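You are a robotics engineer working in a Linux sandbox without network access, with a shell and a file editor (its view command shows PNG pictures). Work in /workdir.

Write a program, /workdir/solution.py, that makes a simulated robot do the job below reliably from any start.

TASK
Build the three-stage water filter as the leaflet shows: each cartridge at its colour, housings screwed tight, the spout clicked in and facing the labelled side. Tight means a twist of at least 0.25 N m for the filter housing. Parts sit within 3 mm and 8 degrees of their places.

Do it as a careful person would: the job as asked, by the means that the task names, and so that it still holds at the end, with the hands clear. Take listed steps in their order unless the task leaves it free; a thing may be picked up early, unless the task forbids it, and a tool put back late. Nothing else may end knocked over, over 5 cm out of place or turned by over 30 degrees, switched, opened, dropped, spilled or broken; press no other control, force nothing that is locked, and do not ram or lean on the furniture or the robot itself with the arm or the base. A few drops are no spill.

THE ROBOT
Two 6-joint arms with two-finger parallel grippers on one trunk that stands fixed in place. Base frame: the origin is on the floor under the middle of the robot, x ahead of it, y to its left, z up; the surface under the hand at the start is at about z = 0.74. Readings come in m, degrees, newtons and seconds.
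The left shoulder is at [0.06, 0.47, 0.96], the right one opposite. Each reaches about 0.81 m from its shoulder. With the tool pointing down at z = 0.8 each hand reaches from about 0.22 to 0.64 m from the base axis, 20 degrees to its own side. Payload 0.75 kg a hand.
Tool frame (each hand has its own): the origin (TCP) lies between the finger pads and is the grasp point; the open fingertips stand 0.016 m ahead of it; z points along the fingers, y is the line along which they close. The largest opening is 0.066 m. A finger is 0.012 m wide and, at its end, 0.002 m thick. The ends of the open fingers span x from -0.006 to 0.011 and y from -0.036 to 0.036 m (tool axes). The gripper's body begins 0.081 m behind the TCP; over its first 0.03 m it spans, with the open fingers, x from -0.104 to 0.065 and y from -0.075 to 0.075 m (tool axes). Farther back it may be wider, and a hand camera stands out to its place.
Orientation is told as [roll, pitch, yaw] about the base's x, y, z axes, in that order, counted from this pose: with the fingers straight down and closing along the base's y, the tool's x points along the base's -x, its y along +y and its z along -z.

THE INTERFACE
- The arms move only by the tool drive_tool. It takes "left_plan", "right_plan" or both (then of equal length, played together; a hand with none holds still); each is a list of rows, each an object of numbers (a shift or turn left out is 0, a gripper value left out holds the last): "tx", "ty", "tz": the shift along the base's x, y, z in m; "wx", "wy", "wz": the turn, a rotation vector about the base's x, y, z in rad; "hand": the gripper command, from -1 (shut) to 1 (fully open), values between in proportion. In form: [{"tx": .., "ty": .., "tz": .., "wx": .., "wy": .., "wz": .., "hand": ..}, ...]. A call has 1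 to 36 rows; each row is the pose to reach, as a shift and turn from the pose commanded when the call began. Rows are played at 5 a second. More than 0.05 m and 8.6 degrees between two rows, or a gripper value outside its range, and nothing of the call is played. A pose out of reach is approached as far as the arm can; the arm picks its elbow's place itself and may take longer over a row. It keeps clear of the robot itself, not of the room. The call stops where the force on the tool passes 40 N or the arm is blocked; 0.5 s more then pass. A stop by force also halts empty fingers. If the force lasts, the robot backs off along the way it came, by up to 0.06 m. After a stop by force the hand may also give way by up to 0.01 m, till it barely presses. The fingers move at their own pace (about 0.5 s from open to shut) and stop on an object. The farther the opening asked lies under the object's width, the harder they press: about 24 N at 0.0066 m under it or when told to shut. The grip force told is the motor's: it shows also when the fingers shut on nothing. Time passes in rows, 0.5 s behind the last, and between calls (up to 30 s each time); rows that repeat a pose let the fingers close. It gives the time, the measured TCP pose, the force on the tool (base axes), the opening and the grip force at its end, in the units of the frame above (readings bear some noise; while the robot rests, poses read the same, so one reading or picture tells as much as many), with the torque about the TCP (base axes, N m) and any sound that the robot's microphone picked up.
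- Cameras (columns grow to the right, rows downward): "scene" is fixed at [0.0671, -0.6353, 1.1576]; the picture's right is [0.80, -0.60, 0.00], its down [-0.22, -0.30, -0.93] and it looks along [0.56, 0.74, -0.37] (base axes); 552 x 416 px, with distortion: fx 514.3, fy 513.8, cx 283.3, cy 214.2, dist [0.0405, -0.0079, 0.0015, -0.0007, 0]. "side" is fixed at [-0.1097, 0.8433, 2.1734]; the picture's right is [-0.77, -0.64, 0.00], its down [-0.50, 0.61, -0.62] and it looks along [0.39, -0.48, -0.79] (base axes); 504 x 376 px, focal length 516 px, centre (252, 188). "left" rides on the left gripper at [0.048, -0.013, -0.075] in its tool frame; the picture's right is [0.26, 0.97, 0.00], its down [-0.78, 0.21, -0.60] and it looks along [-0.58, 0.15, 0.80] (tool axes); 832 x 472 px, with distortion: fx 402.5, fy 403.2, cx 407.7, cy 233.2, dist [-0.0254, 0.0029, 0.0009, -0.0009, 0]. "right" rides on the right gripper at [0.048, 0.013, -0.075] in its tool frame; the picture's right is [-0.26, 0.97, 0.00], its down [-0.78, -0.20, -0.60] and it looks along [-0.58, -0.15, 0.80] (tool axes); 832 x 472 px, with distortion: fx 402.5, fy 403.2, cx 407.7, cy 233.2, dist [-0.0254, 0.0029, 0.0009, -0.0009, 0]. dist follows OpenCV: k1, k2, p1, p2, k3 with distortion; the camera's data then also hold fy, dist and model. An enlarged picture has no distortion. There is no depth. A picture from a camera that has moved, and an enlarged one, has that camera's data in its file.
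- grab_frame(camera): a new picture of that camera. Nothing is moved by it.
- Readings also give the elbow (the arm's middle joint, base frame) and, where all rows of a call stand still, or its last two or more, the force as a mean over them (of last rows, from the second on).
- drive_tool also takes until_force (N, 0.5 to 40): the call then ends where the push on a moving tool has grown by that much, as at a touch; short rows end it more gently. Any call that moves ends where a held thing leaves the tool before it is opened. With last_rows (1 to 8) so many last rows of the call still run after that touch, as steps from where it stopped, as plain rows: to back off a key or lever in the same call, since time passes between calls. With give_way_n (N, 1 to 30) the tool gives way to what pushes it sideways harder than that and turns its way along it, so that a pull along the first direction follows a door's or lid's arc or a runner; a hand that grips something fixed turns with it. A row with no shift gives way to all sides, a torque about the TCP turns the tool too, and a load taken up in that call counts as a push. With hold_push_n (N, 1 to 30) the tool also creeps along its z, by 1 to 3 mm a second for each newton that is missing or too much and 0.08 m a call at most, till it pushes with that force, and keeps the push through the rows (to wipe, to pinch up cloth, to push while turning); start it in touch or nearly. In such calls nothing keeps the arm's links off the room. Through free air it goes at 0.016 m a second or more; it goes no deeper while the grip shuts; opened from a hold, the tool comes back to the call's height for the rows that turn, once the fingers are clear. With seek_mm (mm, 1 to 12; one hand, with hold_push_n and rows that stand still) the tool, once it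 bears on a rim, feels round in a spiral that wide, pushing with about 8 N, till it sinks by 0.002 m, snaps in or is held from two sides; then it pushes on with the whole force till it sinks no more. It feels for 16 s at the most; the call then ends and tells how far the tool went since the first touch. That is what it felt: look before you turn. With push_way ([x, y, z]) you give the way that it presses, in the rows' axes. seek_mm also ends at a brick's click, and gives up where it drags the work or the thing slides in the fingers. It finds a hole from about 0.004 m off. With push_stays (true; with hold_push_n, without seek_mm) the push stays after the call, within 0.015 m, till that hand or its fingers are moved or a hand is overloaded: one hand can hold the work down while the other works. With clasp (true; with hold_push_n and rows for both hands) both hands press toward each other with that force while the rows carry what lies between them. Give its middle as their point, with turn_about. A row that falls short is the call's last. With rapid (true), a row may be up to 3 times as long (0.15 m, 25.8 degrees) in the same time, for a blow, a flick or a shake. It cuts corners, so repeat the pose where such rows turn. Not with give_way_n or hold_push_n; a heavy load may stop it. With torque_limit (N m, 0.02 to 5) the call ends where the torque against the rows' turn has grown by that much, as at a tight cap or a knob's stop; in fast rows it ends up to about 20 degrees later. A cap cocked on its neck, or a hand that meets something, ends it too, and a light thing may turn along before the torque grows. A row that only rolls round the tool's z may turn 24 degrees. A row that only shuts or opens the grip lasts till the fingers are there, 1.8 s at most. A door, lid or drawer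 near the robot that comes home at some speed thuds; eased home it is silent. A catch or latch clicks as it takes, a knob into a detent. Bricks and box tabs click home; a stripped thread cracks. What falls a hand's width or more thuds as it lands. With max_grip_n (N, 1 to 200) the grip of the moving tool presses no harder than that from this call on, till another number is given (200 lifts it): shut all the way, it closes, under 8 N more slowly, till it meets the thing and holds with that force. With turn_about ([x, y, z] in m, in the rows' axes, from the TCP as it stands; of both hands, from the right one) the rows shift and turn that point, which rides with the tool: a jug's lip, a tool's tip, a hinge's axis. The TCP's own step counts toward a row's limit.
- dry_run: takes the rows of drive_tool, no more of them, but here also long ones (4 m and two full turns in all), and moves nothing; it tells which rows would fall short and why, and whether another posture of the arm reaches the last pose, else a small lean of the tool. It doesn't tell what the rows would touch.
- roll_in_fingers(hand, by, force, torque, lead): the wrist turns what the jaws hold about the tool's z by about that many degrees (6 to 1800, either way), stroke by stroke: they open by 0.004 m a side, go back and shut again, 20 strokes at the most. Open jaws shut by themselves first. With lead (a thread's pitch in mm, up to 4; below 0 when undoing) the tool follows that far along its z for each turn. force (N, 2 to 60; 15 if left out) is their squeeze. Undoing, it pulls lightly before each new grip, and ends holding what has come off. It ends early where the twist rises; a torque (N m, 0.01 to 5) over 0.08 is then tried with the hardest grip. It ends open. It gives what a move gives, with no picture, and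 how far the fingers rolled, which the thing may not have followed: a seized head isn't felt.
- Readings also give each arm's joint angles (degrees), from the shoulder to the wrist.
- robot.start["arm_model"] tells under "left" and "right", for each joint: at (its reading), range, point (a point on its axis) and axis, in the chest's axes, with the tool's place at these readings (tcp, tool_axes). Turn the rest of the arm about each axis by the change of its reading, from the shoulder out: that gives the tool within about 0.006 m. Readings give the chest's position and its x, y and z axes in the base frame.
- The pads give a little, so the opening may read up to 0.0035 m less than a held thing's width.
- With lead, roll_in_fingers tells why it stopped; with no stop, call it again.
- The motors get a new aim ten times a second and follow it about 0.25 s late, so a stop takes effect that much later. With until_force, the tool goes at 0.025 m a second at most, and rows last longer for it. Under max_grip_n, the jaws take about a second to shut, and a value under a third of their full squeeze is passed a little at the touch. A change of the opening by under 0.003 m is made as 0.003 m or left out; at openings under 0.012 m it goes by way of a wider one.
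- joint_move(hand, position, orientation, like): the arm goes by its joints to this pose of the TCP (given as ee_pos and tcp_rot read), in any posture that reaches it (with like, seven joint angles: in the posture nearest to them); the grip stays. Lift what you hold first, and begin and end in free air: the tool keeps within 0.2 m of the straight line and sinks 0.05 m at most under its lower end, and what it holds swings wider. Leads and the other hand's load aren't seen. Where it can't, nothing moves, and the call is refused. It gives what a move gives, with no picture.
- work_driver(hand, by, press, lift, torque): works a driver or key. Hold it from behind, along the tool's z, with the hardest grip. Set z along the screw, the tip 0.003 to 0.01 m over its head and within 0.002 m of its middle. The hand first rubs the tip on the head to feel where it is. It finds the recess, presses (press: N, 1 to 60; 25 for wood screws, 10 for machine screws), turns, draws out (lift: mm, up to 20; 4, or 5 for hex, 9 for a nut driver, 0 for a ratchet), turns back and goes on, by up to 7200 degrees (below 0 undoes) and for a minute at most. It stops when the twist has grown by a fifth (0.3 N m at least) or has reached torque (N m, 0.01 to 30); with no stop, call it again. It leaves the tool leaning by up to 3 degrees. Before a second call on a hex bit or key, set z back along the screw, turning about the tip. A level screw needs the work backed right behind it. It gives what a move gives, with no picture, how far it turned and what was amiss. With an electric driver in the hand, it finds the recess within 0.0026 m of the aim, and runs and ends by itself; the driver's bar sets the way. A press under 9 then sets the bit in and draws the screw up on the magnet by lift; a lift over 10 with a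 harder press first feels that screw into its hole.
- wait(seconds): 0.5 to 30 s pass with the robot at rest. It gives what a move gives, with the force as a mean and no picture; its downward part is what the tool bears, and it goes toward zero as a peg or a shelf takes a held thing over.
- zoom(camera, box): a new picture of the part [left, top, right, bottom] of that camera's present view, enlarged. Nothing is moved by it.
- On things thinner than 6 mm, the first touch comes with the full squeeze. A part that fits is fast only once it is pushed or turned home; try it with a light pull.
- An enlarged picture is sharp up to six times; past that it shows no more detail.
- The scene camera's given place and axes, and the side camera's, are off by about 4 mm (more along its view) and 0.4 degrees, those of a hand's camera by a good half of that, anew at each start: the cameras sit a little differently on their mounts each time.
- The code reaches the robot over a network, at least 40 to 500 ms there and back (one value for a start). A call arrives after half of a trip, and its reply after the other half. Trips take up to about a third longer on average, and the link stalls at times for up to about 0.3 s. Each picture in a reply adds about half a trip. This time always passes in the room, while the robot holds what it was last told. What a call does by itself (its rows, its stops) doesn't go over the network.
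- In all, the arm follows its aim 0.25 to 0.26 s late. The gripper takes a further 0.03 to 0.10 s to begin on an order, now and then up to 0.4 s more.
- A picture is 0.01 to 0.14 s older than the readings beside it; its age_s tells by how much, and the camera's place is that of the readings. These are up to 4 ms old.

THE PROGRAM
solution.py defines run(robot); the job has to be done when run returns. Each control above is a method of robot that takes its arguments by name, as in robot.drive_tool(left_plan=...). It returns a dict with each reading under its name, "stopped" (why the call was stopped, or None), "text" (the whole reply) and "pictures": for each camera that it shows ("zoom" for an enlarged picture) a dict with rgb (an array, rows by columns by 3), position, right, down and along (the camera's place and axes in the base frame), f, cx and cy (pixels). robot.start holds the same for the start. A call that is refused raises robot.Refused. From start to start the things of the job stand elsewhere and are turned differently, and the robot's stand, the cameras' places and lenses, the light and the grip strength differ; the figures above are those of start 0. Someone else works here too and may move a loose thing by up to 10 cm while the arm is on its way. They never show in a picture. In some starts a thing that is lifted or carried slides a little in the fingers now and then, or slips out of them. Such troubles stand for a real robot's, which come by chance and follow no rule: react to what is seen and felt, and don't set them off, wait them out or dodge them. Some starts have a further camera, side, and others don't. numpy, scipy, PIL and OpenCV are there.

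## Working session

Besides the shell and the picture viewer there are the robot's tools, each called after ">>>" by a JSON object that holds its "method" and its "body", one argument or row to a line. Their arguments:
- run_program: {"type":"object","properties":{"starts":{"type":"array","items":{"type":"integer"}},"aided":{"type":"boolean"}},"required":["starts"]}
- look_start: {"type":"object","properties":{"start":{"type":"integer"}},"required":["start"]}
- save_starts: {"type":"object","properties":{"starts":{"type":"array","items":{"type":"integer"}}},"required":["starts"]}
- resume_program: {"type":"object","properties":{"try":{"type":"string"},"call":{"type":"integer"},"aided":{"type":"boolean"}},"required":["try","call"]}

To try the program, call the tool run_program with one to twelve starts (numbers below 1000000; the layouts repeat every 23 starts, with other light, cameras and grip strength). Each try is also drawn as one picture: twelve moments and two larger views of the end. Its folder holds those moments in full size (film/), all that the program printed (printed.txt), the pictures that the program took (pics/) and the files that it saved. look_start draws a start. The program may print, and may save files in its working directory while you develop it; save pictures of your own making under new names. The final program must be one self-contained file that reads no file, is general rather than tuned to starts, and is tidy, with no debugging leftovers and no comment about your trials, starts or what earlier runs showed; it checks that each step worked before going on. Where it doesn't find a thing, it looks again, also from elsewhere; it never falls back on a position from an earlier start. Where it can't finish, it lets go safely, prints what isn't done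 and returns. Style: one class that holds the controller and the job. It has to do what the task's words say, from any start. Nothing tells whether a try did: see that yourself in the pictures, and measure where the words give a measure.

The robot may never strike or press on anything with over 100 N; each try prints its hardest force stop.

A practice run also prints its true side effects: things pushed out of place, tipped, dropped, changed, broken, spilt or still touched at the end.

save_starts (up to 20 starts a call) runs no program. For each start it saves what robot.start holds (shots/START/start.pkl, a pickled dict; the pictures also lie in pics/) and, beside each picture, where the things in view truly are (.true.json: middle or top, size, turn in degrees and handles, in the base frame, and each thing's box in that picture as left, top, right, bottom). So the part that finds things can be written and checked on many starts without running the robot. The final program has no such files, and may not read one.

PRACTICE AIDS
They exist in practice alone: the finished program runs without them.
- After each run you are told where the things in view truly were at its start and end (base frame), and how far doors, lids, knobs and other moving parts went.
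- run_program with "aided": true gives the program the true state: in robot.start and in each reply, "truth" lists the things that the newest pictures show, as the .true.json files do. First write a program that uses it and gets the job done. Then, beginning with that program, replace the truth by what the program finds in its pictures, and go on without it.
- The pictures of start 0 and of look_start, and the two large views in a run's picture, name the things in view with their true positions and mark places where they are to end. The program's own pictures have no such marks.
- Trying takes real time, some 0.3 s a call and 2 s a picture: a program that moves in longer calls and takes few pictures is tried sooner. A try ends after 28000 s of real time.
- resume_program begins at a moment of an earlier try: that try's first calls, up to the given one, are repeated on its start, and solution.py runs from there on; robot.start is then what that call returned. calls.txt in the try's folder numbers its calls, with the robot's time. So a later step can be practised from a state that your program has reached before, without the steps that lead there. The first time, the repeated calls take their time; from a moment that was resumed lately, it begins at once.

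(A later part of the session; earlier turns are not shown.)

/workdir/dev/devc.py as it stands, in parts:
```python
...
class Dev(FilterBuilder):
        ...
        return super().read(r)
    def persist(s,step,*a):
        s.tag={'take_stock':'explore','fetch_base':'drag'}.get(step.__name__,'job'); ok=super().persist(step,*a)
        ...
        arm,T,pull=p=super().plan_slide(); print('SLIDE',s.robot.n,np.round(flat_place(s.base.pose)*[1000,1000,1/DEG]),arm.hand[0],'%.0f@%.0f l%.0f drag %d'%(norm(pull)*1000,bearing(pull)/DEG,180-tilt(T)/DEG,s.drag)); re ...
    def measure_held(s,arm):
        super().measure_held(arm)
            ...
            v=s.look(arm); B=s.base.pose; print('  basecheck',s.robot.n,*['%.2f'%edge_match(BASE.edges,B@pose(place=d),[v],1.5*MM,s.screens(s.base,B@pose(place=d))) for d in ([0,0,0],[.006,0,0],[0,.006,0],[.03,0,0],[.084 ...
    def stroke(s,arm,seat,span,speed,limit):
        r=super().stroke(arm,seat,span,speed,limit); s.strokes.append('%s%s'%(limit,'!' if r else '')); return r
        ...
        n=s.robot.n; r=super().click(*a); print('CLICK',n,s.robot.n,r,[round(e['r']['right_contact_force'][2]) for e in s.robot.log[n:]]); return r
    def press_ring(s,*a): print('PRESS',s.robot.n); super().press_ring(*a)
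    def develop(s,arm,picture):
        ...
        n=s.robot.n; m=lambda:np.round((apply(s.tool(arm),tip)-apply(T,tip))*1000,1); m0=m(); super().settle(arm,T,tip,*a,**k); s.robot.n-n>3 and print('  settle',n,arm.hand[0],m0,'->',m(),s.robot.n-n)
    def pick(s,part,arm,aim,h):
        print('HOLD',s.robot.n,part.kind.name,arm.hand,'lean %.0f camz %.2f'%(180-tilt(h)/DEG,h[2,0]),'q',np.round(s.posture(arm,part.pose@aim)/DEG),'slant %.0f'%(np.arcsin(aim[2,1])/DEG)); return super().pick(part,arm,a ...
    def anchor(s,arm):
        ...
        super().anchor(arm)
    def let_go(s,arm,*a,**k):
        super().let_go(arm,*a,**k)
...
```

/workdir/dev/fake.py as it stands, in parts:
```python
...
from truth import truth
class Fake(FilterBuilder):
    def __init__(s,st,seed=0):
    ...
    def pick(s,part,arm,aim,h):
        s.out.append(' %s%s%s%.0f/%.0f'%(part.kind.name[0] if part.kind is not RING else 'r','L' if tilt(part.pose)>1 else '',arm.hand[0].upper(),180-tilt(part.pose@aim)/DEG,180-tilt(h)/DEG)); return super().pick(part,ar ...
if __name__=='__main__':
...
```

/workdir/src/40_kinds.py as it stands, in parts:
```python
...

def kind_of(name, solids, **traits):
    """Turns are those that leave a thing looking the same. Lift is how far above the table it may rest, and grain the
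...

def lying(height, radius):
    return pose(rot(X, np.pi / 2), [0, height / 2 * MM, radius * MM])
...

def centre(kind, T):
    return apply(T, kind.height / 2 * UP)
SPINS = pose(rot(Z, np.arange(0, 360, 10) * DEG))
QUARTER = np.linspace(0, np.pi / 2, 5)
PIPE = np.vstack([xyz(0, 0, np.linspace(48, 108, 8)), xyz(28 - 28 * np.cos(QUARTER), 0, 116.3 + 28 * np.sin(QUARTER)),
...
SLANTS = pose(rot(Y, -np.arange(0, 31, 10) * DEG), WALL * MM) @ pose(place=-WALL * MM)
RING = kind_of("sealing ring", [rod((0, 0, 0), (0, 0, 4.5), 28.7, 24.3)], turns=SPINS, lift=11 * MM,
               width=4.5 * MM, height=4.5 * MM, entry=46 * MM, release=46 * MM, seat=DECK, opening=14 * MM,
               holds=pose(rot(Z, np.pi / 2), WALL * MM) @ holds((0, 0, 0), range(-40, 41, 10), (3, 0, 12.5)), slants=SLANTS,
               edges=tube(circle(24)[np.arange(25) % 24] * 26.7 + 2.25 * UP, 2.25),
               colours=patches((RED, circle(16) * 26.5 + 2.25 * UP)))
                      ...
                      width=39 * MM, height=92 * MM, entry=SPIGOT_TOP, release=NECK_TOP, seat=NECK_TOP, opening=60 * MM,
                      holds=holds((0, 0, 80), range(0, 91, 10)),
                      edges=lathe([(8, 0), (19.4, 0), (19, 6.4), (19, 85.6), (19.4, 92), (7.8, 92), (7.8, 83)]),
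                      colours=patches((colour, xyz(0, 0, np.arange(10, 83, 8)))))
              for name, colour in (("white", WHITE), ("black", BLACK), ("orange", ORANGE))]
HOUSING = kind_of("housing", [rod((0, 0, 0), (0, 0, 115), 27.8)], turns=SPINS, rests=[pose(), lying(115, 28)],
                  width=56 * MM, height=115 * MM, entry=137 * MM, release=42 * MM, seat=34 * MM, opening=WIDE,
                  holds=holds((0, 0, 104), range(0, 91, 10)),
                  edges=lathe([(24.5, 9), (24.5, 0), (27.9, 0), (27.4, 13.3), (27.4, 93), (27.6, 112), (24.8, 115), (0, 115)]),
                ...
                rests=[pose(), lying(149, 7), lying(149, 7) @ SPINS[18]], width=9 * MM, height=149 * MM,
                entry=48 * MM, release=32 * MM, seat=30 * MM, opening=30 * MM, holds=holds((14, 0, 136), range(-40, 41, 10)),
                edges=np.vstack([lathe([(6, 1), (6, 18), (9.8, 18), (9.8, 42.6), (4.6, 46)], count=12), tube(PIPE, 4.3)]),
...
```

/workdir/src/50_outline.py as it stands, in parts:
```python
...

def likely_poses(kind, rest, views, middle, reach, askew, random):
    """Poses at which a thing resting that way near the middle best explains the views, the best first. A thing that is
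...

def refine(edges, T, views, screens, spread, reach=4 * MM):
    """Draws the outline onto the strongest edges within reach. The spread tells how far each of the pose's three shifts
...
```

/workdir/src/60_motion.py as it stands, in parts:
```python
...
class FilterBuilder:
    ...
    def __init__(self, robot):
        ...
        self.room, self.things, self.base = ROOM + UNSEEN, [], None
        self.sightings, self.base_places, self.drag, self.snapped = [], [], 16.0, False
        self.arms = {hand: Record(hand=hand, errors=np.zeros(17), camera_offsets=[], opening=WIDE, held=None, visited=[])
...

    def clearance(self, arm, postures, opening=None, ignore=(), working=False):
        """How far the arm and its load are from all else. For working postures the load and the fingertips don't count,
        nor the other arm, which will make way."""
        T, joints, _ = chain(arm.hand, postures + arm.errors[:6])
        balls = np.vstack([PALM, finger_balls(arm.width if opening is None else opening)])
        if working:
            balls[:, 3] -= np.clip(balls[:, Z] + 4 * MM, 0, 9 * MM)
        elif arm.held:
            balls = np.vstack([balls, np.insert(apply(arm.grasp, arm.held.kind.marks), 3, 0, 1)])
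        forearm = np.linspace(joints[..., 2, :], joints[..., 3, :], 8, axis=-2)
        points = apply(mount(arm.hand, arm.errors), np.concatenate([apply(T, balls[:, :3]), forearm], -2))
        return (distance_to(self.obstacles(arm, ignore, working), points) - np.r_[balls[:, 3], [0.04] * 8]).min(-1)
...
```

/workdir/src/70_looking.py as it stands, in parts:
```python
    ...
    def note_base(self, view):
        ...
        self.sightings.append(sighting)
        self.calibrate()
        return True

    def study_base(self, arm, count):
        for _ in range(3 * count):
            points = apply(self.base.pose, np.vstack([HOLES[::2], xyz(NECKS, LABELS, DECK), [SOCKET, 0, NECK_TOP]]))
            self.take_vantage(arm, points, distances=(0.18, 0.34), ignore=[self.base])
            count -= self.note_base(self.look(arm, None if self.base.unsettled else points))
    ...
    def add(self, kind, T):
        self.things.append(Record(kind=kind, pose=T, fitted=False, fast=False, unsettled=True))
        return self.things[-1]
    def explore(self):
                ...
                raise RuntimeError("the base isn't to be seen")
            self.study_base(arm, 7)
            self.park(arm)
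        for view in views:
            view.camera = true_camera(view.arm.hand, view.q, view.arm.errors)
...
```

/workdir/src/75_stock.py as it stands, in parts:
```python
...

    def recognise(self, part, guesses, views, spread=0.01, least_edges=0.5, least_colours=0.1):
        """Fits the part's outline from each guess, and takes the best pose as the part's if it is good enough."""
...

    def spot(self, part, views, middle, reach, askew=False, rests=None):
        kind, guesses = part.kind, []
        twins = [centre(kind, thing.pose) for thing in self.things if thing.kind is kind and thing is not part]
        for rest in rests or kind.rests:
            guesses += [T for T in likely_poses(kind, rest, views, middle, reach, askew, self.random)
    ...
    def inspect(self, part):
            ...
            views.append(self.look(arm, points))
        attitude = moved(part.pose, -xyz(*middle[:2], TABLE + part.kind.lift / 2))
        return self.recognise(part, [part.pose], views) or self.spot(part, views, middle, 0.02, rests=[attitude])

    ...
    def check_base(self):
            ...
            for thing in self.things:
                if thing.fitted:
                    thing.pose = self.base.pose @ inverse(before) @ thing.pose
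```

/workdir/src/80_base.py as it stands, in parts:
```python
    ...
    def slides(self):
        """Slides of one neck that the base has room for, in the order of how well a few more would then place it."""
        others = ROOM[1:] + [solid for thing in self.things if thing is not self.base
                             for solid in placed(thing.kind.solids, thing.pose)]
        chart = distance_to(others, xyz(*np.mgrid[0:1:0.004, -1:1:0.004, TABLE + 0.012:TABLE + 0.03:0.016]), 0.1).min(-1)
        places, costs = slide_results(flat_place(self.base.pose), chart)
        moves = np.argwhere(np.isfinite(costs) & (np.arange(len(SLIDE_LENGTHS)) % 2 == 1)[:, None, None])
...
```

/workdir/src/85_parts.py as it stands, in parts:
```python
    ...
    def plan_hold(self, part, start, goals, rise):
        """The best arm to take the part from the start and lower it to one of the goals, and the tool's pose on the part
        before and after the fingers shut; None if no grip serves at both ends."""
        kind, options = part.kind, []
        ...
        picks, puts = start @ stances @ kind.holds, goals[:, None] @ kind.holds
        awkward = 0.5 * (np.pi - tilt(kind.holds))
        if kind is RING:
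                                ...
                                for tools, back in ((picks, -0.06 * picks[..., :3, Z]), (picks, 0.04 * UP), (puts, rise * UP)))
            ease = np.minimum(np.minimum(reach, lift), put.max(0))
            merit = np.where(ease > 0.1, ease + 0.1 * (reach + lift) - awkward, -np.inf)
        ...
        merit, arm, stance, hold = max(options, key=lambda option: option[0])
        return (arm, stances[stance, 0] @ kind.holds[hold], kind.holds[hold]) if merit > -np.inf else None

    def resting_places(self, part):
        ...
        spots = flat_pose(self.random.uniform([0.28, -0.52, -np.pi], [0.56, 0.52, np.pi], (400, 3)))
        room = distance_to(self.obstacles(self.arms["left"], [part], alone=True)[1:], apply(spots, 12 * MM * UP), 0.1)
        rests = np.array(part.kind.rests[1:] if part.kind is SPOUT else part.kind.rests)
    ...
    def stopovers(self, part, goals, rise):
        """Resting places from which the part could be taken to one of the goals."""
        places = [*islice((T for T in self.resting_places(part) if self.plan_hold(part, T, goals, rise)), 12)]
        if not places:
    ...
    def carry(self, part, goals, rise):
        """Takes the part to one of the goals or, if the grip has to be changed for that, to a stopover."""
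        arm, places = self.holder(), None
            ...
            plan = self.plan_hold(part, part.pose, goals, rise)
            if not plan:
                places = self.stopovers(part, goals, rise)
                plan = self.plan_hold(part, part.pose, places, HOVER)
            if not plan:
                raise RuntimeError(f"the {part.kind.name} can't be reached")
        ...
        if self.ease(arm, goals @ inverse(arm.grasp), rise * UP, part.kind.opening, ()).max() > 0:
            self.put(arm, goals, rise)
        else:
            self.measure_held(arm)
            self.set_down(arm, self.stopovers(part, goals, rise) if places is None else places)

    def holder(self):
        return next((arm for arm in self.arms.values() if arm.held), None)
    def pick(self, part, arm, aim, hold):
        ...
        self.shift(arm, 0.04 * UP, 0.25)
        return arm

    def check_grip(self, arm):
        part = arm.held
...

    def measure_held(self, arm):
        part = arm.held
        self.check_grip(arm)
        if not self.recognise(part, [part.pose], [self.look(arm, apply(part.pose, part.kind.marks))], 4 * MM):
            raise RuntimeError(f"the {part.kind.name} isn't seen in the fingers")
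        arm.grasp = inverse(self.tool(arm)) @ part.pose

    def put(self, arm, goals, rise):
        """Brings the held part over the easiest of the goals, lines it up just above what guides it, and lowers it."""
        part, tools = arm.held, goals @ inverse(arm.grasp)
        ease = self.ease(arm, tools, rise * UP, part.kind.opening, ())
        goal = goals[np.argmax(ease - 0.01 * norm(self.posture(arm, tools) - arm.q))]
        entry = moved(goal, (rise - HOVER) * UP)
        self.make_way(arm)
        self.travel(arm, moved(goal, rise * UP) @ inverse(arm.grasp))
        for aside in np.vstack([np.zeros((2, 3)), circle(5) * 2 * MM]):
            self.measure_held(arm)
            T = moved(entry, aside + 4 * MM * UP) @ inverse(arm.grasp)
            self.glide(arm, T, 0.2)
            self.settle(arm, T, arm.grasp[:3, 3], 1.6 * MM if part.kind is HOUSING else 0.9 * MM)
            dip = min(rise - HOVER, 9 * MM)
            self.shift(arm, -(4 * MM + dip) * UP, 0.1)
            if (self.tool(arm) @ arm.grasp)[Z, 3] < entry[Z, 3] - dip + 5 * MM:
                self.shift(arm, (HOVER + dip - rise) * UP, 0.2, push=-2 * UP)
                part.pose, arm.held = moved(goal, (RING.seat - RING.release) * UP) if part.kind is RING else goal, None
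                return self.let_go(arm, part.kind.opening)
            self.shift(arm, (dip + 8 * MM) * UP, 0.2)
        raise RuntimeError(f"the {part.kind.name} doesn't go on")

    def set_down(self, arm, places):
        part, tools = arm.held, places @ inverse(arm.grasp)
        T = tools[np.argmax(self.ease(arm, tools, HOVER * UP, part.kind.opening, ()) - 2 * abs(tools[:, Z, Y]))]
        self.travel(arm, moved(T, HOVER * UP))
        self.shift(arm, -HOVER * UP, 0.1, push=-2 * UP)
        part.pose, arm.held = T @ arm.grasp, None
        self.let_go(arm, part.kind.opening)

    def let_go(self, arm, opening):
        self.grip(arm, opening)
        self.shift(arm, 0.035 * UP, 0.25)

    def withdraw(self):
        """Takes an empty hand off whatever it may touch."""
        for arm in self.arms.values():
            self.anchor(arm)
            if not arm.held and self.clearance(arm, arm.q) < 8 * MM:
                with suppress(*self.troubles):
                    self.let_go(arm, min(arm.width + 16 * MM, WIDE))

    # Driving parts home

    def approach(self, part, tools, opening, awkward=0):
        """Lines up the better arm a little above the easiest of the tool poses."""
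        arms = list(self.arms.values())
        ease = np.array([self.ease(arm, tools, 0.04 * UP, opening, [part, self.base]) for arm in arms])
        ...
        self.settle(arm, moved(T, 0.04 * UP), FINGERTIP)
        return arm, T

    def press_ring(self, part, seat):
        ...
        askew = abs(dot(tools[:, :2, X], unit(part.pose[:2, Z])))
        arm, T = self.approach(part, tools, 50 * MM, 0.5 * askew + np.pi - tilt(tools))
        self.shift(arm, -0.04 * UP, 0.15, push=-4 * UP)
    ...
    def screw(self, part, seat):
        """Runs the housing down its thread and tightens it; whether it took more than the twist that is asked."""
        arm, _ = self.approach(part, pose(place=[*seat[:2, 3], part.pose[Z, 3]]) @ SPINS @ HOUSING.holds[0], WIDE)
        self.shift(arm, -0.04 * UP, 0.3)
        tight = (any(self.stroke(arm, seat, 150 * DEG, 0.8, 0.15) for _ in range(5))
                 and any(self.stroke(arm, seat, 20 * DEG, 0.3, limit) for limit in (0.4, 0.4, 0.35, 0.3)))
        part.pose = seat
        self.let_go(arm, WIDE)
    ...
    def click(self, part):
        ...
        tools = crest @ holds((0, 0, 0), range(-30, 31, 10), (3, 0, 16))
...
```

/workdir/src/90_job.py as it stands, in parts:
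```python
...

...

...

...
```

```bash
cd /workdir && cat > tmp/e.py <<'E'
import sys; sys.path.insert(0,'tools')
from sub import *
# kinds
between('src/40_kinds.py','def kind_of','def lying','''def kind_of(name, solids, grips=(), **traits):
    """Turns are those that leave a thing looking the same. Lift is how far above the table it may rest, and grain the
    step of the search for it. Grips are pairs of a cost and poses of the tool; their depths tell how far they bring the
    fingertips past the thing. Lowered onto the base at one of its places, its foot meets what guides it at the height
    entry, is let go at release, and is home at seat."""
    kind = Record(**{**dict(name=name, solids=solids, marks=skin(solids), turns=pose()[None], slants=pose()[None],
                            rests=[pose()], lift=6 * MM, grain=6 * MM), **traits})
    if grips:
        kind.costs, kind.holds = map(np.array, zip(*((cost, hold) for cost, group in grips for hold in group)))
        marks = apply(inverse(kind.holds), kind.marks)
        kind.depths = FINGER[0, 0] - marks[..., Z].min(1, where=abs(marks[..., X]) < 0.025, initial=-11 * MM)
    return kind


''')
sub('src/40_kinds.py','def centre(kind, T):','''def barrel_grips(heights):
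    """A low grip leaves room for a slip; a shallow one fits beside things."""
    return ([(0.008 * z, holds((0, 0, z), range(0, 91, 10))) for z in heights]
            + [(1.3, holds((0, 0, z), (60, 75, 90), (3, 0, 10))) for z in (15, 45, 80)])


def centre(kind, T):''',
'''               holds=pose(rot(Z, np.pi / 2), WALL * MM) @ holds((0, 0, 0), range(-40, 41, 10), (3, 0, 12.5)), slants=SLANTS,
''','''               grips=[(0, pose(ACROSS, WALL * MM) @ holds((0, 0, 0), range(-40, 41, 10), (3, 0, 12.5)))],
''','turns=SPINS, lift=11 * MM,','turns=SPINS, slants=SLANTS, lift=11 * MM,',
"width=4.5 * MM, height","places=NECKS[::-1], width=4.5 * MM, height",
"QUARTER = np","ACROSS = rot(Z, np.pi / 2)\nQUARTER = np",
"holds=holds((0, 0, 80), range(0, 91, 10)),","places=[x], grips=barrel_grips((80, 62)), slants=pose(rot(X, [0, np.pi]), xyz(0, 0, [0, 92 * MM])),",
'''for name, colour in (("white", WHITE), ("black", BLACK), ("orange", ORANGE))]''','''for x, name, colour in zip(NECKS, ("white", "black", "orange"), (WHITE, BLACK, ORANGE))]''',
"release=42 * MM","release=36 * MM","holds=holds((0, 0, 104), range(0, 91, 10)),","places=NECKS[::-1], grips=barrel_grips((104, 88, 72)),",
"entry=48 * MM, release=32 * MM, seat=30 * MM, opening=30 * MM, holds=holds((14, 0, 136), range(-40, 41, 10)),",
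'''entry=48 * MM, release=31 * MM, seat=30 * MM, opening=26 * MM, places=[SOCKET],
                grips=[(0, holds((9, 0, 122), range(-40, 41, 10)))]
                + [(cost, pose(ACROSS, np.multiply(point, MM)) @ holds((0, 0, 0), np.r_[-90:-30:10, 40:91:10], (3, 0, 11)))
                   for cost, point in ((1, (0, 0, 75)), (1, (0, 0, 100)), (1.5, (62, 0, 111)))],''')
# outline
between('src/50_outline.py','def likely_poses','def refine','''def best_poses(kind, views, posed, guesses, steps, random):
    """Whittles guesses down to the poses that best explain the views, the best first."""
    for fineness in (1, 0.8, 0.6, 0.45, 0.33, 0.25):
        poses = posed(guesses)
        colour = np.concatenate([colour_match(kind, part, views) for part in np.array_split(poses, len(poses) // 4000 + 1)])
        kept = np.argsort(-colour)[:np.clip(len(poses) // 6, 2500, 12000)]
        edges = kind.edges[::len(kind.edges) // int(25 / fineness) + 1] if len(views) > 1 else kind.edges
        score = (0.2 + colour[kept]) * np.concatenate([edge_match(edges, poses[part], views, kind.grain * fineness)
                                                       for part in np.array_split(kept, len(kept) // 2000 + 1)])
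        kept = kept[np.argsort(-score)]
        firsts = np.unique(np.round(guesses[kept, :2] / steps[:2] / 3), axis=0, return_index=True)[1]
        kept = kept[np.sort(firsts)[:int(100 * fineness)]]
        jitter = random.normal(size=(24, len(kept), len(steps))) * fineness * steps
        guesses = np.vstack([guesses[kept], *(guesses[kept] + jitter)])
    return poses[kept]


def resting_poses(kind, rest, views, middle, reach, askew, random):
    """Likely poses of a thing that rests that way near the middle. One that is askew may lie on or against others."""
    lift, sway = (0.05, 0.5) if askew else (kind.lift, 0)
    count = int((reach / kind.grain) ** 2 * (3 if kind.turns is SPINS and tilt(rest) < 0.5 else 25) + 1000) * (1 + 7 * askew)
    spots = np.sqrt(random.random((count, 1))) * reach * rot(Z, random.uniform(0, 7, count))[:, :2, X] + middle[:2]
    guesses = np.c_[spots, random.uniform([-np.pi, 0, -sway / 2, -sway / 2], [np.pi, lift, sway / 2, sway / 2], (count, 4))]

    def posed(values):
        upset = np.pad(values[:, 3:].clip([0, -sway, -sway], [lift, sway, sway]), ((0, 0), (2, 1)))
        return moved(flat_pose(values[:, :3]), upset) @ rest

    return best_poses(kind, views, posed, guesses, [kind.grain / 2, kind.grain / 2, 0.15, 3 * MM, 0.12, 0.12], random)


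def slipped_poses(kind, tool, grasp, view, random):
    """Likely poses of a held thing that may have slid and swung between the pads."""
    def posed(values):
        return tool @ pose(rot(Y, values[:, 2]), xyz(values[:, 0], 0, values[:, 1])) @ grasp

    guesses = random.normal(size=(1500, 3)) * [11 * MM, 11 * MM, 10 * DEG]
    return best_poses(kind, [view], posed, guesses, [2 * MM, 2 * MM, 3 * DEG], random)


''')
# motion
sub('src/60_motion.py','''For working postures the load and the fingertips don't count,
        nor the other arm, which will make way."""''','''In working postures the fingertips may touch down, and neither
        the load counts nor the other arm, which will make way."""''',
'''        if working:
            balls[:, 3] -= np.clip(balls[:, Z] + 4 * MM, 0, 9 * MM)
        elif arm.held:
''','''        if arm.held and not working:
''','''        forearm = np.linspace(joints''','''        raised = working * np.clip(balls[:, [Z]] + 4 * MM, 0, 9 * MM) * UP
        forearm = np.linspace(joints''','apply(T, balls[:, :3]), forearm]','apply(T, balls[:, :3]) + raised, forearm]',
'''        self.sightings, self.base_places, self.drag, self.snapped = [], [], 16.0, False''','''        self.sightings, self.base_places, self.drag = [], [], 16.0
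        self.part, self.snapped = None, False''')
# looking
sub('src/70_looking.py','''        self.calibrate()
        return True
''','''        self.calibrate()
        if sighting.trust < 0.15:
            self.sightings.pop()
            self.calibrate()
            raise RuntimeError("the base isn't where it was")
        return True
''','Record(kind=kind, pose=T, fitted=False, fast=False, unsettled=True)','Record(kind=kind, pose=T, place=None, tight=None, unsettled=True)',
'''            self.study_base(arm, 7)
            self.park(arm)
''','''            self.study_base(arm, 6)
            self.park(arm)
        self.study_base(self.arms["left"], 1)
''')
# stock
sub('src/75_stock.py','''    def spot(self, part, views, middle, reach, askew=False, rests=None):
        kind, guesses = part.kind, []''','''    def spot(self, part, views, middle, reach, askew=False, rests=None):
        kind, guesses = part.kind, [part.pose] if rests else []''','likely_poses','resting_poses',
'''        attitude = moved(part.pose, -xyz(*middle[:2], TABLE + part.kind.lift / 2))
        return self.recognise(part, [part.pose], views) or self.spot(part, views, middle, 0.02, rests=[attitude])''',
'''        attitude = moved(part.pose, -xyz(*middle[:2], TABLE + 0.025))
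        return self.recognise(part, [part.pose], views, least_edges=0.7) or self.recognise(
            part, [part.pose, *resting_poses(part.kind, attitude, views, middle, 0.025, True, self.random)[:4]], views)''',
'''askew=False, rests=None):
        kind, guesses = part.kind, [part.pose] if rests else []''','''askew=False):
        kind, guesses = part.kind, []''','for rest in rests or kind.rests','for rest in kind.rests','least_edges=0.5,','least_edges=0.55,',
'if thing.fitted:','if thing.place is not None:')
# parts
between('src/85_parts.py','        awkward = 0.5 *','            ease = np.minimum(np.minimum(reach','''        sight = np.pi - tilt(kind.holds @ CAMERA_MOUNT["left"])
        awkward = kind.costs + 0.5 * (np.pi - tilt(kind.holds))
        if kind is RING:
            awkward = awkward + 0.4 * abs(picks[..., Z, Y]) + 3 * (picks[..., :3, Y] @ part.bar) ** 2
        else:
            awkward = awkward + 2 * abs(picks[..., Z, Y]) + 0.4 * abs(sight - 60 * DEG)
        ways = (picks, -(kind.depths[:, None] + 0.03) * picks[..., :3, Z]), (picks, 0.04 * UP), (puts, rise * UP)
        for arm in self.arms.values():
            reach, lift, put = (self.ease(arm, tools, back, kind.opening, [part]) for tools, back in ways)
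''')
sub('src/85_parts.py','''        """The best arm to take the part from the start and lower it to one of the goals, and the tool's pose on the part
        before and after the fingers shut; None if no grip serves at both ends."""''','''        """The best arm, side and grip with which to take the part from the start and lower it to one of the goals; None
        if no grip serves at both ends."""''','(arm, stances[stance, 0] @ kind.holds[hold], kind.holds[hold])','(arm, stances[stance, 0], hold)',
'rise)), 12)]','rise)), 8)]','''if the grip has to be changed for that, to a stopover."""''','''if the grip has to be changed for that, to a stopover; whether it got to
        the goal."""''','''            self.put(arm, goals, rise)
        else:
            self.measure_held(arm)
            self.set_down(arm, self.stopovers(part, goals, rise) if places is None else places)
''','''            self.put(arm, goals, rise)
            return True
        self.measure_held(arm)
        self.set_down(arm, self.stopovers(part, goals, rise) if places is None else places)
        return False
''','''            if not plan:
                raise RuntimeError(f"the {part.kind.name} can't be reached")
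''','''            if not plan:
                self.pull_clear(part)
                return False
''')
between('src/85_parts.py','    def pick(','    def check_grip','''    def pick(self, part, arm, stance, hold):
        kind = part.kind
        aim, depth = stance @ kind.holds[hold], kind.depths[hold]
        self.make_way(arm)
        arm.opening = kind.opening
        self.travel(arm, part.pose @ aim @ pose(place=-(depth + 0.03) * UP))
        if not self.recognise(part, [part.pose], [self.look(arm, apply(part.pose, kind.marks))], 1 * MM, 0.45):
            raise RuntimeError(f"the {kind.name} is no longer where it was")
        for back in (depth + 8 * MM, 0):
            T = part.pose @ aim @ pose(place=-back * UP)
            self.glide(arm, T, 0.3)
            self.settle(arm, T, FINGERTIP, 1.1 * MM)
        self.grip(arm, 0)
        arm.held, arm.grasp, part.tight, self.snapped = part, inverse(kind.holds[hold]), None, False
        self.check_grip(arm)
        self.shift(arm, 0.04 * UP, 0.25)
        return arm

''')
between('src/85_parts.py','    def measure_held','    def set_down','''    def measure_held(self, arm):
        part, tool = arm.held, self.tool(arm)
        self.check_grip(arm)
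        marks = apply(part.pose, part.kind.marks)
        view = self.look(arm, np.vstack([marks + 0.012 * tool[:3, X], marks - 0.012 * tool[:3, X]]))
        guesses = [part.pose, *slipped_poses(part.kind, tool, arm.grasp, view, self.random)[:3]]
        if not self.recognise(part, guesses, [view], 4 * MM, 0.42):
            raise RuntimeError(f"the {part.kind.name} isn't seen in the fingers")
        arm.grasp = inverse(self.tool(arm)) @ part.pose

    def put(self, arm, goals, rise):
        """Brings the held part over the easiest of the goals, lines it up just above what guides it, and lowers it."""
        part, tools = arm.held, goals @ inverse(arm.grasp)
        ease = self.ease(arm, tools, rise * UP, part.kind.opening, ())
        goal = goals[np.argmax(ease - 0.01 * norm(self.posture(arm, tools) - arm.q))]
        drop, dip = rise - HOVER, min(rise - HOVER, 9 * MM)
        self.make_way(arm)
        self.travel(arm, moved(goal, rise * UP) @ inverse(arm.grasp))
        for aside in np.vstack([np.zeros((2, 3)), circle(5) * 2 * MM]):
            self.measure_held(arm)
            if self.ease(arm, goal[None] @ inverse(arm.grasp), drop * UP, part.kind.opening, ())[0] < -0.3:
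                raise RuntimeError(f"the {part.kind.name} has slipped in the fingers")
            T = moved(goal, aside + (drop + 4 * MM) * UP) @ inverse(arm.grasp)
            self.glide(arm, T, 0.2)
            self.settle(arm, T, arm.grasp[:3, 3], 1.6 * MM if part.kind is HOUSING else 0.9 * MM)
            self.shift(arm, -(4 * MM + dip) * UP, 0.1)
            if gap(self.tool(arm) @ arm.grasp, goal)[Z] < drop - dip + 5 * MM:
                break
            self.shift(arm, (dip + 8 * MM) * UP, 0.2)
        else:
            raise RuntimeError(f"the {part.kind.name} doesn't go on")
        creep = min(drop - dip, 16 * MM)
        if drop - dip > creep:
            self.shift(arm, -(drop - dip - creep) * UP, 0.2)
        self.shift(arm, -creep * UP, 0.04, push=-2 * UP)
        part.pose = moved(goal, (RING.seat - RING.release) * UP) if part.kind is RING else self.tool(arm) @ arm.grasp
        arm.held = None
        self.let_go(arm, part.kind.opening)

''')
between('src/85_parts.py','    def let_go','    # Driving','''    def let_go(self, arm, opening):
        self.grip(arm, opening)
        T = self.tool(arm, arm.goal)
        path = self.line(arm, T, moved(T, 0.065 * UP))
        self.follow(arm, [arm.goal, *path[joint_margin(path) > -1 * DEG]], 0.3)

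    def withdraw(self):
        """Notes a lost part, and takes an empty hand off whatever it may touch."""
        for arm in self.arms.values():
            self.anchor(arm)
            if arm.held:
                with suppress(RuntimeError):
                    self.check_grip(arm)
            if not arm.held and self.clearance(arm, arm.q) < 8 * MM:
                self.let_go(arm, min(arm.width + 16 * MM, WIDE))

''')
sub('src/85_parts.py','    def press_ring','''    def pull_clear(self, part):
        """Draws a lying part along under the fingertips, away from what it lies against."""
        marks, middle = apply(part.pose, part.kind.marks), centre(part.kind, part.pose)
        if np.ptp(marks[:, Z]) > 0.085:
            raise RuntimeError(f"the {part.kind.name} can't be reached")
        room = distance_to(self.surroundings(part), marks + 0.02 * circle(24)[:, None], 0.03)
        way = circle(24)[np.argmax(room.min(1) + room.mean(1) - 0.03 * abs(circle(24) @ part.pose[:3, Z]))]
        top = xyz(*middle[:2], middle[Z] + part.kind.width / 2 - 2 * MM) - 0.25 * part.kind.width * way
        tools = pose(rot(Z, bearing(way)), top) @ holds((0, 0, 0), range(-50, 51, 10), (3, 0, 16))
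        arm = self.approach(part, tools, 50 * MM, np.pi - tilt(tools))
        self.shift(arm, -0.04 * UP, 0.15, push=-3 * UP)
        self.shift(arm, 0.04 * way, 0.06, push=-3 * UP)
        part.pose = moved(part.pose, 0.02 * way)
        self.let_go(arm, arm.opening)

    def press_ring''','        return arm, T\n','        return arm\n','arm, T = self.approach','arm = self.approach','arm, _ = self.approach','arm = self.approach',
'self.obstacles(self.arms["left"], [part], alone=True)[1:]','self.surroundings(part)',
'''        tight = (any(self.stroke(arm, seat, 150 * DEG, 0.8, 0.15) for _ in range(5))
                 and any(self.stroke(arm, seat, 20 * DEG, 0.3, limit) for limit in (0.4, 0.4, 0.35, 0.3)))
''','''        tight = any(self.stroke(arm, seat, 150 * DEG, 0.8, 0.15) and self.stroke(arm, seat, 20 * DEG, 0.3, limit)
                    for limit in (0.4, 0.4, 0.4, 0.4, 0.35, 0.3))
''','pose(rot(Z, np.pi / 2), [37','pose(ACROSS, [37')
sub('src/60_motion.py','    def clearance(','''    def surroundings(self, part):
        """What stands on or beside the table, apart from the part."""
        return ROOM[1:] + [solid for thing in self.things if thing is not part for solid in placed(thing.kind.solids, thing.pose)]

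    def clearance(''')
sub('src/80_base.py','''        others = ROOM[1:] + [solid for thing in self.things if thing is not self.base
                             for solid in placed(thing.kind.solids, thing.pose)]
        chart = distance_to(others, xyz(*np.mgrid[0:1:0.004, -1:1:0.004, TABLE + 0.012:TABLE + 0.03:0.016]), 0.1).min(-1)
''','''        grid = xyz(*np.mgrid[0:1:0.004, -1:1:0.004, TABLE + 0.012:TABLE + 0.03:0.016])
        chart = distance_to(self.surroundings(self.base), grid, 0.1).min(-1)
''')
between('src/90_job.py','    def fit(','    def persist','''    def fit(self, part):
        """Takes the next step with the part, going by where it is seen; whether it is home."""
        kind, held = part.kind, self.holder()
        if not held:
            self.locate(part)
        taken = [thing.place for thing in self.things if thing.kind is kind and thing is not part]
        seats = [(x, self.base.pose @ pose(ACROSS.T, [x, 0, kind.seat])) for x in kind.places if x not in taken]
        place, seat = max(seats, key=lambda option: norm(gap(part.pose, option[1])[:2]) < 0.02)
        miss, play = gap(part.pose, seat), kind.release - kind.seat
        if (held or part.tight is False or norm(miss[:2]) > 6 * MM or abs(miss[Z]) > play + 11 * MM
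                or tilt(part.pose) > 25 * DEG or kind is SPOUT and abs(miss[5]) > 6 * DEG):
            if part.place is not None:
                part.place = None
                raise RuntimeError(f"the {kind.name} doesn't sit right")
            if self.carry(part, moved(seat, play * UP) @ kind.turns, kind.entry - kind.release + HOVER):
                part.place = place
            return False
        part.place = place
        if kind is RING and miss[Z] > 2.2 * MM:
            self.press_ring(part, seat)
        elif kind is HOUSING and (miss[Z] > 3 * MM or not part.tight):
            part.tight = self.screw(part, seat)
        elif kind is SPOUT and not self.snapped:
            self.click(part)
        else:
            return miss[Z] < 3 * MM
        return False

    def uncovered(self):
        """The cartridges that stand on the base with no housing over them."""
        covered = [thing.place for thing in self.things if thing.kind is HOUSING]
        return [thing for thing in self.things for kind in CARTRIDGES if thing.kind is kind and thing.place not in covered]

''')
between('src/90_job.py','    def persist','        self.withdraw()\n        for arm','''    def persist(self, step, *arguments):
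        """Repeats the step till it is done. After any trouble the hands withdraw, and the base is looked at again."""
        upset = False
        for _ in range(18):
            try:
                if upset:
                    self.withdraw()
                    if self.room is ROOM:
                        self.check_base()
                upset = False
                if step(*arguments):
                    return True
            except self.troubles as trouble:
                print(f"Trying again, since {trouble}.")
                upset = self.disturbed = True
        return False

    def assemble(self, kind):
        """Fits one part of that kind and, if that didn't go smoothly, sees to what may have been knocked meanwhile."""
        parts = [min((thing for thing in self.things if thing.kind is kind and thing.place is None),
                     key=lambda thing: (tilt(thing.pose) > 1, thing.pose[X, 3]))]
        self.disturbed = False
        return self.persist(self.fit, parts[0]) and (not self.disturbed or all(self.persist(self.fit, part) for part in self.uncovered()))

    def run(self):
        """Does the steps in the leaflet's order."""
        kinds = [RING] * 3 + CARTRIDGES[::-1] + [HOUSING] * 3 + [SPOUT]
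        if self.persist(self.take_stock) and self.persist(self.fetch_base):
            while kinds and self.assemble(kinds[0]):
                kinds.pop(0)
        print("Not fitted: " + ", ".join(kind.name for kind in kinds) + "." if kinds else "The filter is built.")
''')
sub('src/90_job.py','''        parts = [min((thing for thing in self.things if thing.kind is kind and thing.place is None),
                     key=lambda thing: (tilt(thing.pose) > 1, thing.pose[X, 3]))]
        self.disturbed = False
        return self.persist(self.fit, parts[0]) and (not self.disturbed or all(self.persist(self.fit, part) for part in self.uncovered()))
''','''        part = min((thing for thing in self.things if thing.kind is kind and thing.place is None),
                   key=lambda thing: (tilt(thing.pose) > 1, thing.pose[X, 3]))
        self.disturbed = False
        return self.persist(self.fit, part) and all(self.persist(self.fit, other) for other in self.uncovered() if self.disturbed)
''')
sub('src/60_motion.py','self.part, self.snapped = None, False','self.disturbed = self.snapped = False')
sub('dev/fake.py','def pick(s,part,arm,aim,h):\n','def pick(s,part,arm,stance,hold):\n        h=part.kind.holds[hold]; aim=stance@h\n','super().pick(part,arm,aim,h)','super().pick(part,arm,stance,hold)',"%.0f/%.0f'%(","%.0f/%.0f%s%.0f'%(","180-tilt(h)/DEG));","180-tilt(h)/DEG,'^' if h[2,0]>.01 else '_',h[2,3]*1000));",
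"class Fake","prog.slipped_poses=lambda *a:[]\nclass Fake")
sub('dev/devc.py','def pick(s,part,arm,aim,h):\n','def pick(s,part,arm,stance,hold):\n        h=part.kind.holds[hold]; aim=stance@h\n','super().pick(part,arm,aim,h)','super().pick(part,arm,stance,hold)',"'lean %.0f camz %.2f'%(180-tilt(h)/DEG,h[2,0])","'lean %.0f/%.0f camz %.1f z%.0f'%(180-tilt(part.pose@aim)/DEG,180-tilt(h)/DEG,h[2,0],h[2,3]*1000)")
between('dev/devc.py','    def measure_held','    def stroke','')
E
python3 tmp/e.py && tools/build.sh; tools/fake.sh 3 | sed 's/_1[0-9] / /g; s/ calls.*cpu/ cpu/'
```

```text
0 [ 344. 5. -124.] ..... rL0/0 rL0/0 rL10/0 oL10/10_62 bL0/0_62 wL20/20_62 hR10/10_72 hR30/30_104 hLR53/40^104 sR10/10_122 | 512 cpu 20
1 [343. 24. -74.] ... rL0/0 rL0/0 rL10/0 oL10/10_62 bL0/0_62 wL20/20_62 hR10/10_72 hR20/20_88 hLR30/60_104 sR10/10_122 | 498 cpu 21
2 [ 348. -5. -119.] ........ rL0/0 rL0/0 rL10/0 oL10/10_62 bL0/0_62 wL20/20_62 hR10/10_72 hR30/30_104 hLR50/40_104 sR10/10_122 | 535 cpu 23
3 [ 334. -50. -119.] .... rL10/10^14 rL0/0 rL20/0 oL20/20_62 bL10/10_62 wL20/20_62 hR0/0_72 hR20/20_88 hLR50/40^104 sR0/0_122 | 504 cpu 19
4 [ 337. -52. -111.] .. rL20/20^13 rL0/0 rL10/0 oL20/20_62 bL10/10_62 wL20/20_62 hR0/0_72 hR10/10_72 hR20/20_88 sR10/10_122 | 491 cpu 19
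5 [366. -39. -46.] ... rL20/20^13 rL0/0 rL10/0 oL30/30_62 bL10/10_62 wL20/20_62 hR0/0_72 hR20/20_72 hLR44/50_72 sR0/0_122 | 495 cpu 18
6 [340. 20. -70.] .... rL0/0 rL0/0 rL10/0 oL10/10_62 bL0/0_62 wL20/20_62 hR10/10_72 hR30/30_104 hLR30/60_88 sR10/10_122 | 505 cpu 19
7 [328. 15. -72.] ....... rL0/0 rL0/0 rL10/0 oL10/10_62 bL0/0_62 wL20/20_62 hR0/0_72 hR20/20_88 hLR10/90^72 down[ 0.25 -0.45] t90 hLR40/50_104 sR0/0_122 | 540 cpu 39
8 [345. -5. -73.] .. rL10/10^14 rL0/0 rL10/0 oL20/20_62 bL0/0_62 wL20/20_62 hR0/0_72 hR10/10_72 hR30/30_104 sR0/0_122 | 490 cpu 20
9 [354. -42. -55.] ..... rL20/20^13 rL0/0 rL10/0 oL30/30_62 bL10/10_62 wL20/20_62 hR0/0_72 hR20/20_72 hLR40/50_72 sR0/0_122 | 509 cpu 21
10 [360. 14. -79.] ... rL0/0 rL0/0 rL10/0 oL20/20_62 bL0/0_62 wL20/20_62 hR0/0_72 hR20/20_88 hLR50/40^104 sR10/10_122 | 496 cpu 20
11 [295. 13. -83.] ... rL0/0 rL0/0 rL10/0 oL10/10_62 bL0/0_62 wL10/10_62 hR10/10_72 hR20/20_88 hLR60/30^104 sR0/0_122 | 498 cpu 19
12 [ 330. 1. -112.] ....... rL0/0 rL0/0 rL10/0 oL10/10_62 bL0/0_62 wL20/20_62 hR10/10_72 hR30/30_104 hLR50/40_104 sR10/10_122 | 526 cpu 21
13 [ 347. -48. -106.] ... rL20/20^13 rL0/0 rL0/0 oL30/30_62 bL10/10_62 wL10/10_62 hR0/0_72 hR10/10_72 hR30/30_104 sR0/0_122 | 498 cpu 21
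14 [ 340. -48. -111.] .... rL20/20^13 rL0/0 rL10/0 oL20/20_62 bL10/10_62 wL20/20_62 hR10/10_72 hR30/30_104 hLR60/30^88 sR10/10_122 | 504 cpu 21
15 [365. -39. -51.] .... rL20/20^13 rL0/0 rL20/0 oL30/30_62 bL10/10_62 wL20/20_62 hR0/0_72 hR20/20_72 hLR40/50_72 sR0/0_122 | 503 cpu 20
16 [310. 42. -69.] ..... rL0/0 rL0/0 rL10/0 oL10/10_62 bL0/0_62 wL20/20_62 hR10/10_72 hR30/30_104 hLR50/40^104 sR10/10_122 | 512 cpu 21
17 [361. -5. -70.] .. rL10/10^14 rL0/0 rL10/0 oL20/20_62 bL0/0_62 wL20/20_62 hR0/0_72 hR10/10_72 hR30/30_104 sR0/0_122 | 490 cpu 21
18 [356. -56. -95.] .. rL20/20^13 rL0/0 rL10/0 oL30/30_62 bL10/10_62 wL20/20_62 hR0/0_72 hR20/20_88 hLR61/30^104 sR0/0_122 | 492 cpu 20
19 [355. -43. -68.] .... rL20/20^13 rL0/0 rL30/0 oL30/30_62 bL10/10_62 wL30/30_62 hR10/10_72 hR30/30_88 hLR50/40_72 sR10/10_122 | 503 cpu 18
```

```bash
cd /workdir && cat > tmp/e.py <<'E'
import sys; sys.path.insert(0,'tools')
from sub import *
sub('src/40_kinds.py','places=NECKS[::-1], grips=barrel_grips((104, 88, 72))','places=NECKS, grips=barrel_grips((104, 94, 84, 72))','(0.008 * z, holds','(0.012 * z, holds','(1.3, holds((0, 0, z), (60','(1.7, holds((0, 0, z), (60')
E
python3 tmp/e.py && tools/build.sh; tools/fake.sh 3 | sed 's/ rL.*wL[0-9/_]*//; s/ calls.*cpu/ cpu/'
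cat > tmp/ih.py <<'E'
import sys; sys.path.insert(0,'dev')
from off import *
import os
for run in sorted(glob.glob('runs/%s*'%sys.argv[1])):
    R=Run(os.path.basename(run)); out=[]; cnt={}
    for r in R.recs:
        if r['by']=='measure_held':
            K=KN[r['kind']]; key=(K.name,r['ok']); cnt[key]=cnt.get(key,0)+1
            if cnt[key]>(1 if r['ok'] else 10) or not r['ok'] and cnt[key] not in(1,2,3,10): continue
            v=R.view(r['n'][0]); c=FilterBuilder.__new__(FilterBuilder); c.things=[Record(kind=KN[k],pose=T) for k,T in r['things']]; p=c.things[r['index']]; g=r['guesses'][0]; t0=time.time()
            ok=c.recognise(p,[g,*slipped_poses(K,v.tool,inverse(v.tool)@g,v,np.random.default_rng(0))[:3]],[v],4*MM,.42)
            tr=min((t for t in v.m['truth'] if known(t) and true_thing(t)[0] is K),key=lambda t:norm(t['centre']-centre(K,p.pose)))
            mid=apply(p.pose,[.028,0,.0745]) if K is SPOUT else centre(K,p.pose)
            print(R.name[-1],v.n,K.name[:5],r['ok'],ok,'e%.2f'%edge_match(K.edges,p.pose,[v],1.5*MM,c.screens(p,p.pose)),'moved',np.round((centre(K,p.pose)-centre(K,r['pose']))*1000,1),'err',np.round((tr['centre']-mid)*1000),'t%.0f/%d'%(tilt(p.pose)/DEG,tr['tilt']),'%.1fs'%(time.time()-t0))
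E
python3 tmp/ih.py 026 | sed 's/  */ /g'
```

```text
0 [ 344. 5. -124.] ..... hR40/40_94 hR30/30_84 hLR10/80^72 sR10/10_122 | 512 cpu 21
1 [343. 24. -74.] ... hR30/30_72 hR20/20_72 hLR40/50_72 sR10/10_122 | 498 cpu 20
2 [ 348. -5. -119.] ........ hR40/40_94 hR30/30_84 hLR50/40_84 sR10/10_122 | 535 cpu 24
3 [ 334. -50. -119.] .... hR20/20_72 hR20/20_72 hLR40/50_72 sR0/0_122 | 504 cpu 22
4 [ 337. -52. -111.] .. hR20/20_72 hR10/10_72 hR30/30_72 sR10/10_122 | 491 cpu 20
5 [366. -39. -46.] ... hR10/10_72 hR20/20_72 hLR40/50^72 sR0/0_122 | 495 cpu 19
6 [340. 20. -70.] .... hR30/30_84 hR30/30_84 hLR30/60_72 sR10/10_122 | 505 cpu 21
7 [328. 15. -72.] ....... hR30/30_84 hR20/20_72 hLR14/80^72 sR0/0_122 | 529 cpu 21
8 [345. -5. -73.] .. hR30/30_84 hR10/10_72 hR20/20_72 sR0/0_122 | 490 cpu 21
9 [354. -42. -55.] ..... hR20/20_72 hR20/20_72 hLR40/50_72 sR0/0_122 | 509 cpu 22
10 [360. 14. -79.] ... hR30/30_72 hR20/20_72 hLR40/50_72 sR10/10_122 | 496 cpu 19
11 [295. 13. -83.] ... hR30/30_84 hR20/20_72 hLR50/40_94 sR0/0_122 | 498 cpu 20
12 [ 330. 1. -112.] ....... hR30/30_84 hR30/30_84 hLR50/40_84 sR10/10_122 | 526 cpu 23
13 [ 347. -48. -106.] ... hR20/20_72 hR10/10_72 hR20/20_72 sR0/0_122 | 498 cpu 21
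14 [ 340. -48. -111.] .... hR20/20_72 hR30/30_84 hLR40/50_72 sR10/10_122 | 504 cpu 20
15 [365. -39. -51.] .... hR20/20_72 hR20/20_72 hLR40/50_72 sR0/0_122 | 503 cpu 20
16 [310. 42. -69.] ..... hR30/30_72 hR30/30_84 hLR40/50_72 sR10/10_122 | 512 cpu 19
17 [361. -5. -70.] .. hR30/30_84 hR20/20_72 hR20/20_72 sR0/0_122 | 490 cpu 20
18 [356. -56. -95.] .. hR20/20_72 hR20/20_72 hLR61/30^104 sR0/0_122 | 492 cpu 19
19 [355. -43. -68.] .... hR20/20_72 hR30/30_84 hLR50/40_72 sR10/10_122 | 503 cpu 19
1 148 seali True True e0.77 moved [0.1 0. 0.1] err [-2. 1. -2.] t1/1 0.4s
1 226 white True True e0.76 moved [-0. 0. 0.1] err [-2. 1. -0.] t1/1 0.5s
1 249 black True True e0.78 moved [ 0. -0.2 -0.2] err [-1. 2. -0.] t0/0 0.5s
1 272 orang True True e0.76 moved [ 0.2 -0.2 -0. ] err [-1. 3. -0.] t1/0 0.5s
1 304 housi True True e0.65 moved [0. 0. 0.] err [-2. 1. 0.] t1/1 0.6s
1 453 housi False True e0.50 moved [-0.4 2.2 1.4] err [-0. 0. -0.] t4/2 0.5s
1 463 housi False True e0.50 moved [ 0.5 -0.1 0.2] err [-1. 2. -0.] t2/2 0.6s
1 473 housi False True e0.51 moved [0.2 0.2 0.4] err [-1. 2. -0.] t3/2 0.6s
1 546 housi False False e0.14 moved [0. 0. 0.] err [ 8. -8. 18.] t0/5 0.5s
2 238 seali True True e0.76 moved [0. 0. 0.] err [-6. 2. -1.] t0/0 0.4s
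2 321 white True True e0.76 moved [ 0. -0. 0.] err [-6. 1. -0.] t1/1 0.5s
2 349 black True True e0.78 moved [0. 0. 0.] err [-5. 1. 1.] t0/0 0.5s
2 373 orang True True e0.77 moved [-0. -0. -0.1] err [-5. 1. 0.] t0/0 0.5s
2 404 housi False True e0.61 moved [ -0.8 -0. -20.4] err [-5. 1. 1.] t1/1 0.5s
2 414 housi False True e0.62 moved [ 2.1 6.8 -20.5] err [-6. 1. 1.] t8/8 0.5s
2 424 housi False True e0.59 moved [ 4.8 8.7 -20.8] err [-8. -1. 1.] t9/8 0.5s
2 562 housi True True e0.56 moved [0. 0. 0.] err [-6. 1. -0.] t0/1 0.5s
2 709 housi False True e0.46 moved [ 0. -0.4 1.4] err [-5. -0. -1.] t1/1 0.5s
3 141 seali True True e0.78 moved [-0. -0. -0.1] err [-0. -2. -2.] t1/1 0.3s
3 214 white True True e0.75 moved [ 0. -0. -0.] err [ 1. -2. 0.] t1/1 0.5s
3 242 black True True e0.78 moved [ 0. -0. -0.1] err [ 1. -2. 1.] t1/1 0.5s
3 269 orang True True e0.78 moved [-0. 0. 0.1] err [ 0. -2. -0.] t0/0 0.5s
3 295 housi True True e0.63 moved [ 0.1 0. -0. ] err [ 1. -2. 0.] t0/0 0.5s
3 477 spout False True e0.49 moved [-20.7 10.7 -15.7] err [ 27. -16. 11.] t1/7 0.5s
3 487 spout False True e0.61 moved [-13.2 6.5 -24.8] err [ 19. -11. 27.] t11/7 0.4s
3 497 spout False True e0.58 moved [-18.6 11. -13.4] err [ 28. -16. 18.] t15/10 0.4s
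3 537 spout True True e0.64 moved [ -8.3 6.2 -34.4] err [ 9. -7. 34.] t1/0 0.4s
6 134 seali True True e0.76 moved [0. 0. 0.] err [-9. -1. -1.] t0/1 0.3s
6 204 white True True e0.74 moved [-0.2 -1.9 -0.6] err [-9. -0. 0.] t2/1 0.5s
6 233 black True True e0.78 moved [0. 0. 0.] err [-9. -1. 1.] t1/1 0.5s
6 256 orang True True e0.75 moved [ 0.1 -0.2 -0. ] err [-10. -1. 1.] t0/0 0.5s
6 283 housi True True e0.64 moved [ 0.1 0.1 -0. ] err [-9. -1. 0.] t1/1 0.6s
7 201 seali True True e0.76 moved [ 0.1 -0.1 0.6] err [-4. 1. -2.] t1/0 0.3s
7 342 white True True e0.76 moved [0. 0. 0.] err [-3. -0. -0.] t1/1 0.5s
7 366 black True True e0.77 moved [ 0.1 -0. -0.1] err [-3. 0. 0.] t1/1 0.5s
7 393 orang True True e0.77 moved [0. 0. 0.] err [-3. 0. 0.] t1/1 0.5s
7 423 housi True True e0.64 moved [0.1 0.1 0. ] err [-4. -1. 0.] t1/1 0.5s
7 571 housi False True e0.72 moved [6.8 3.6 2.6] err [-4. -1. 0.] t1/1 0.5s
7 583 housi False True e0.73 moved [7.6 3.7 3. ] err [-4. -1. 0.] t1/1 0.5s
7 597 housi False True e0.74 moved [8.2 4. 1.6] err [-4. -1. 0.] t1/1 0.5s
7 684 housi False True e0.75 moved [20.8 10.3 3.8] err [-4. -1. 0.] t17/17 0.5s
```

```bash
cd /workdir && cat > tmp/ih2.py <<'E'
import sys; sys.path[:0]=['dev','tools']
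from recs import *
R=Run('026_start3'); ims=[]
prog.colour_match=lambda k,p,v:np.ones(p.shape[:-2])
for r in R.recs:
    if r['by']=='measure_held' and r['kind']=='spout' and r['n'][0] in(477,497,517,537):
        K=SPOUT; v=R.view(r['n'][0]); g=r['guesses'][0]; rs=[]
        for T in [g,*slipped_poses(K,v.tool,inverse(v.tool)@g,v,np.random.default_rng(0))[:8]]:
            T=refine(K.edges,T,[v],placed(K.solids,T),[.004]*3+[.06]*3); e=edge_match(K.edges,T,[v],1.5*MM,placed(K.solids,T)); rs.append((e,T))
        print(v.n,*['%.2f %s'%(e,np.round(apply(inverse(g),T[:3,3])*1000)[[0,2]]) for e,T in rs])
        ims.append(draw(v,K,max(rs,key=lambda x:x[0])[1],320,str(v.n)))
sheet(ims,4)
E
python3 tmp/ih2.py
```

```text
477 0.44 [-1.  0.] 0.52 [19. 11.] 0.53 [22.  4.] 0.57 [21.  9.] 0.52 [20.  6.] 0.62 [ 18. -13.] 0.52 [  4. -21.] 0.61 [  6. -20.] 0.53 [ 15. -13.]
497 0.40 [-1. -1.] 0.55 [ 11. -17.] 0.57 [ 15. -18.] 0.53 [ 12. -22.] 0.56 [ 15. -14.] 0.55 [ 23. -15.] 0.58 [ 13. -24.] 0.55 [ 11. -11.] 0.55 [ 23. -13.]
517 0.40 [-0. -0.] 0.58 [25. -8.] 0.62 [26. -4.] 0.51 [  1. -25.] 0.60 [24. -7.] 0.58 [24. -5.] 0.59 [20. -9.] 0.57 [ 22. -12.] 0.52 [  3. -20.]
537 0.59 [-4.  2.] 0.66 [  7. -33.] 0.61 [ 12. -29.] 0.65 [  8. -26.] 0.59 [ 14. -26.] 0.66 [  7. -29.] 0.59 [  9. -26.] 0.61 [ 11. -29.] 0.62 [ 13. -29.]
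```

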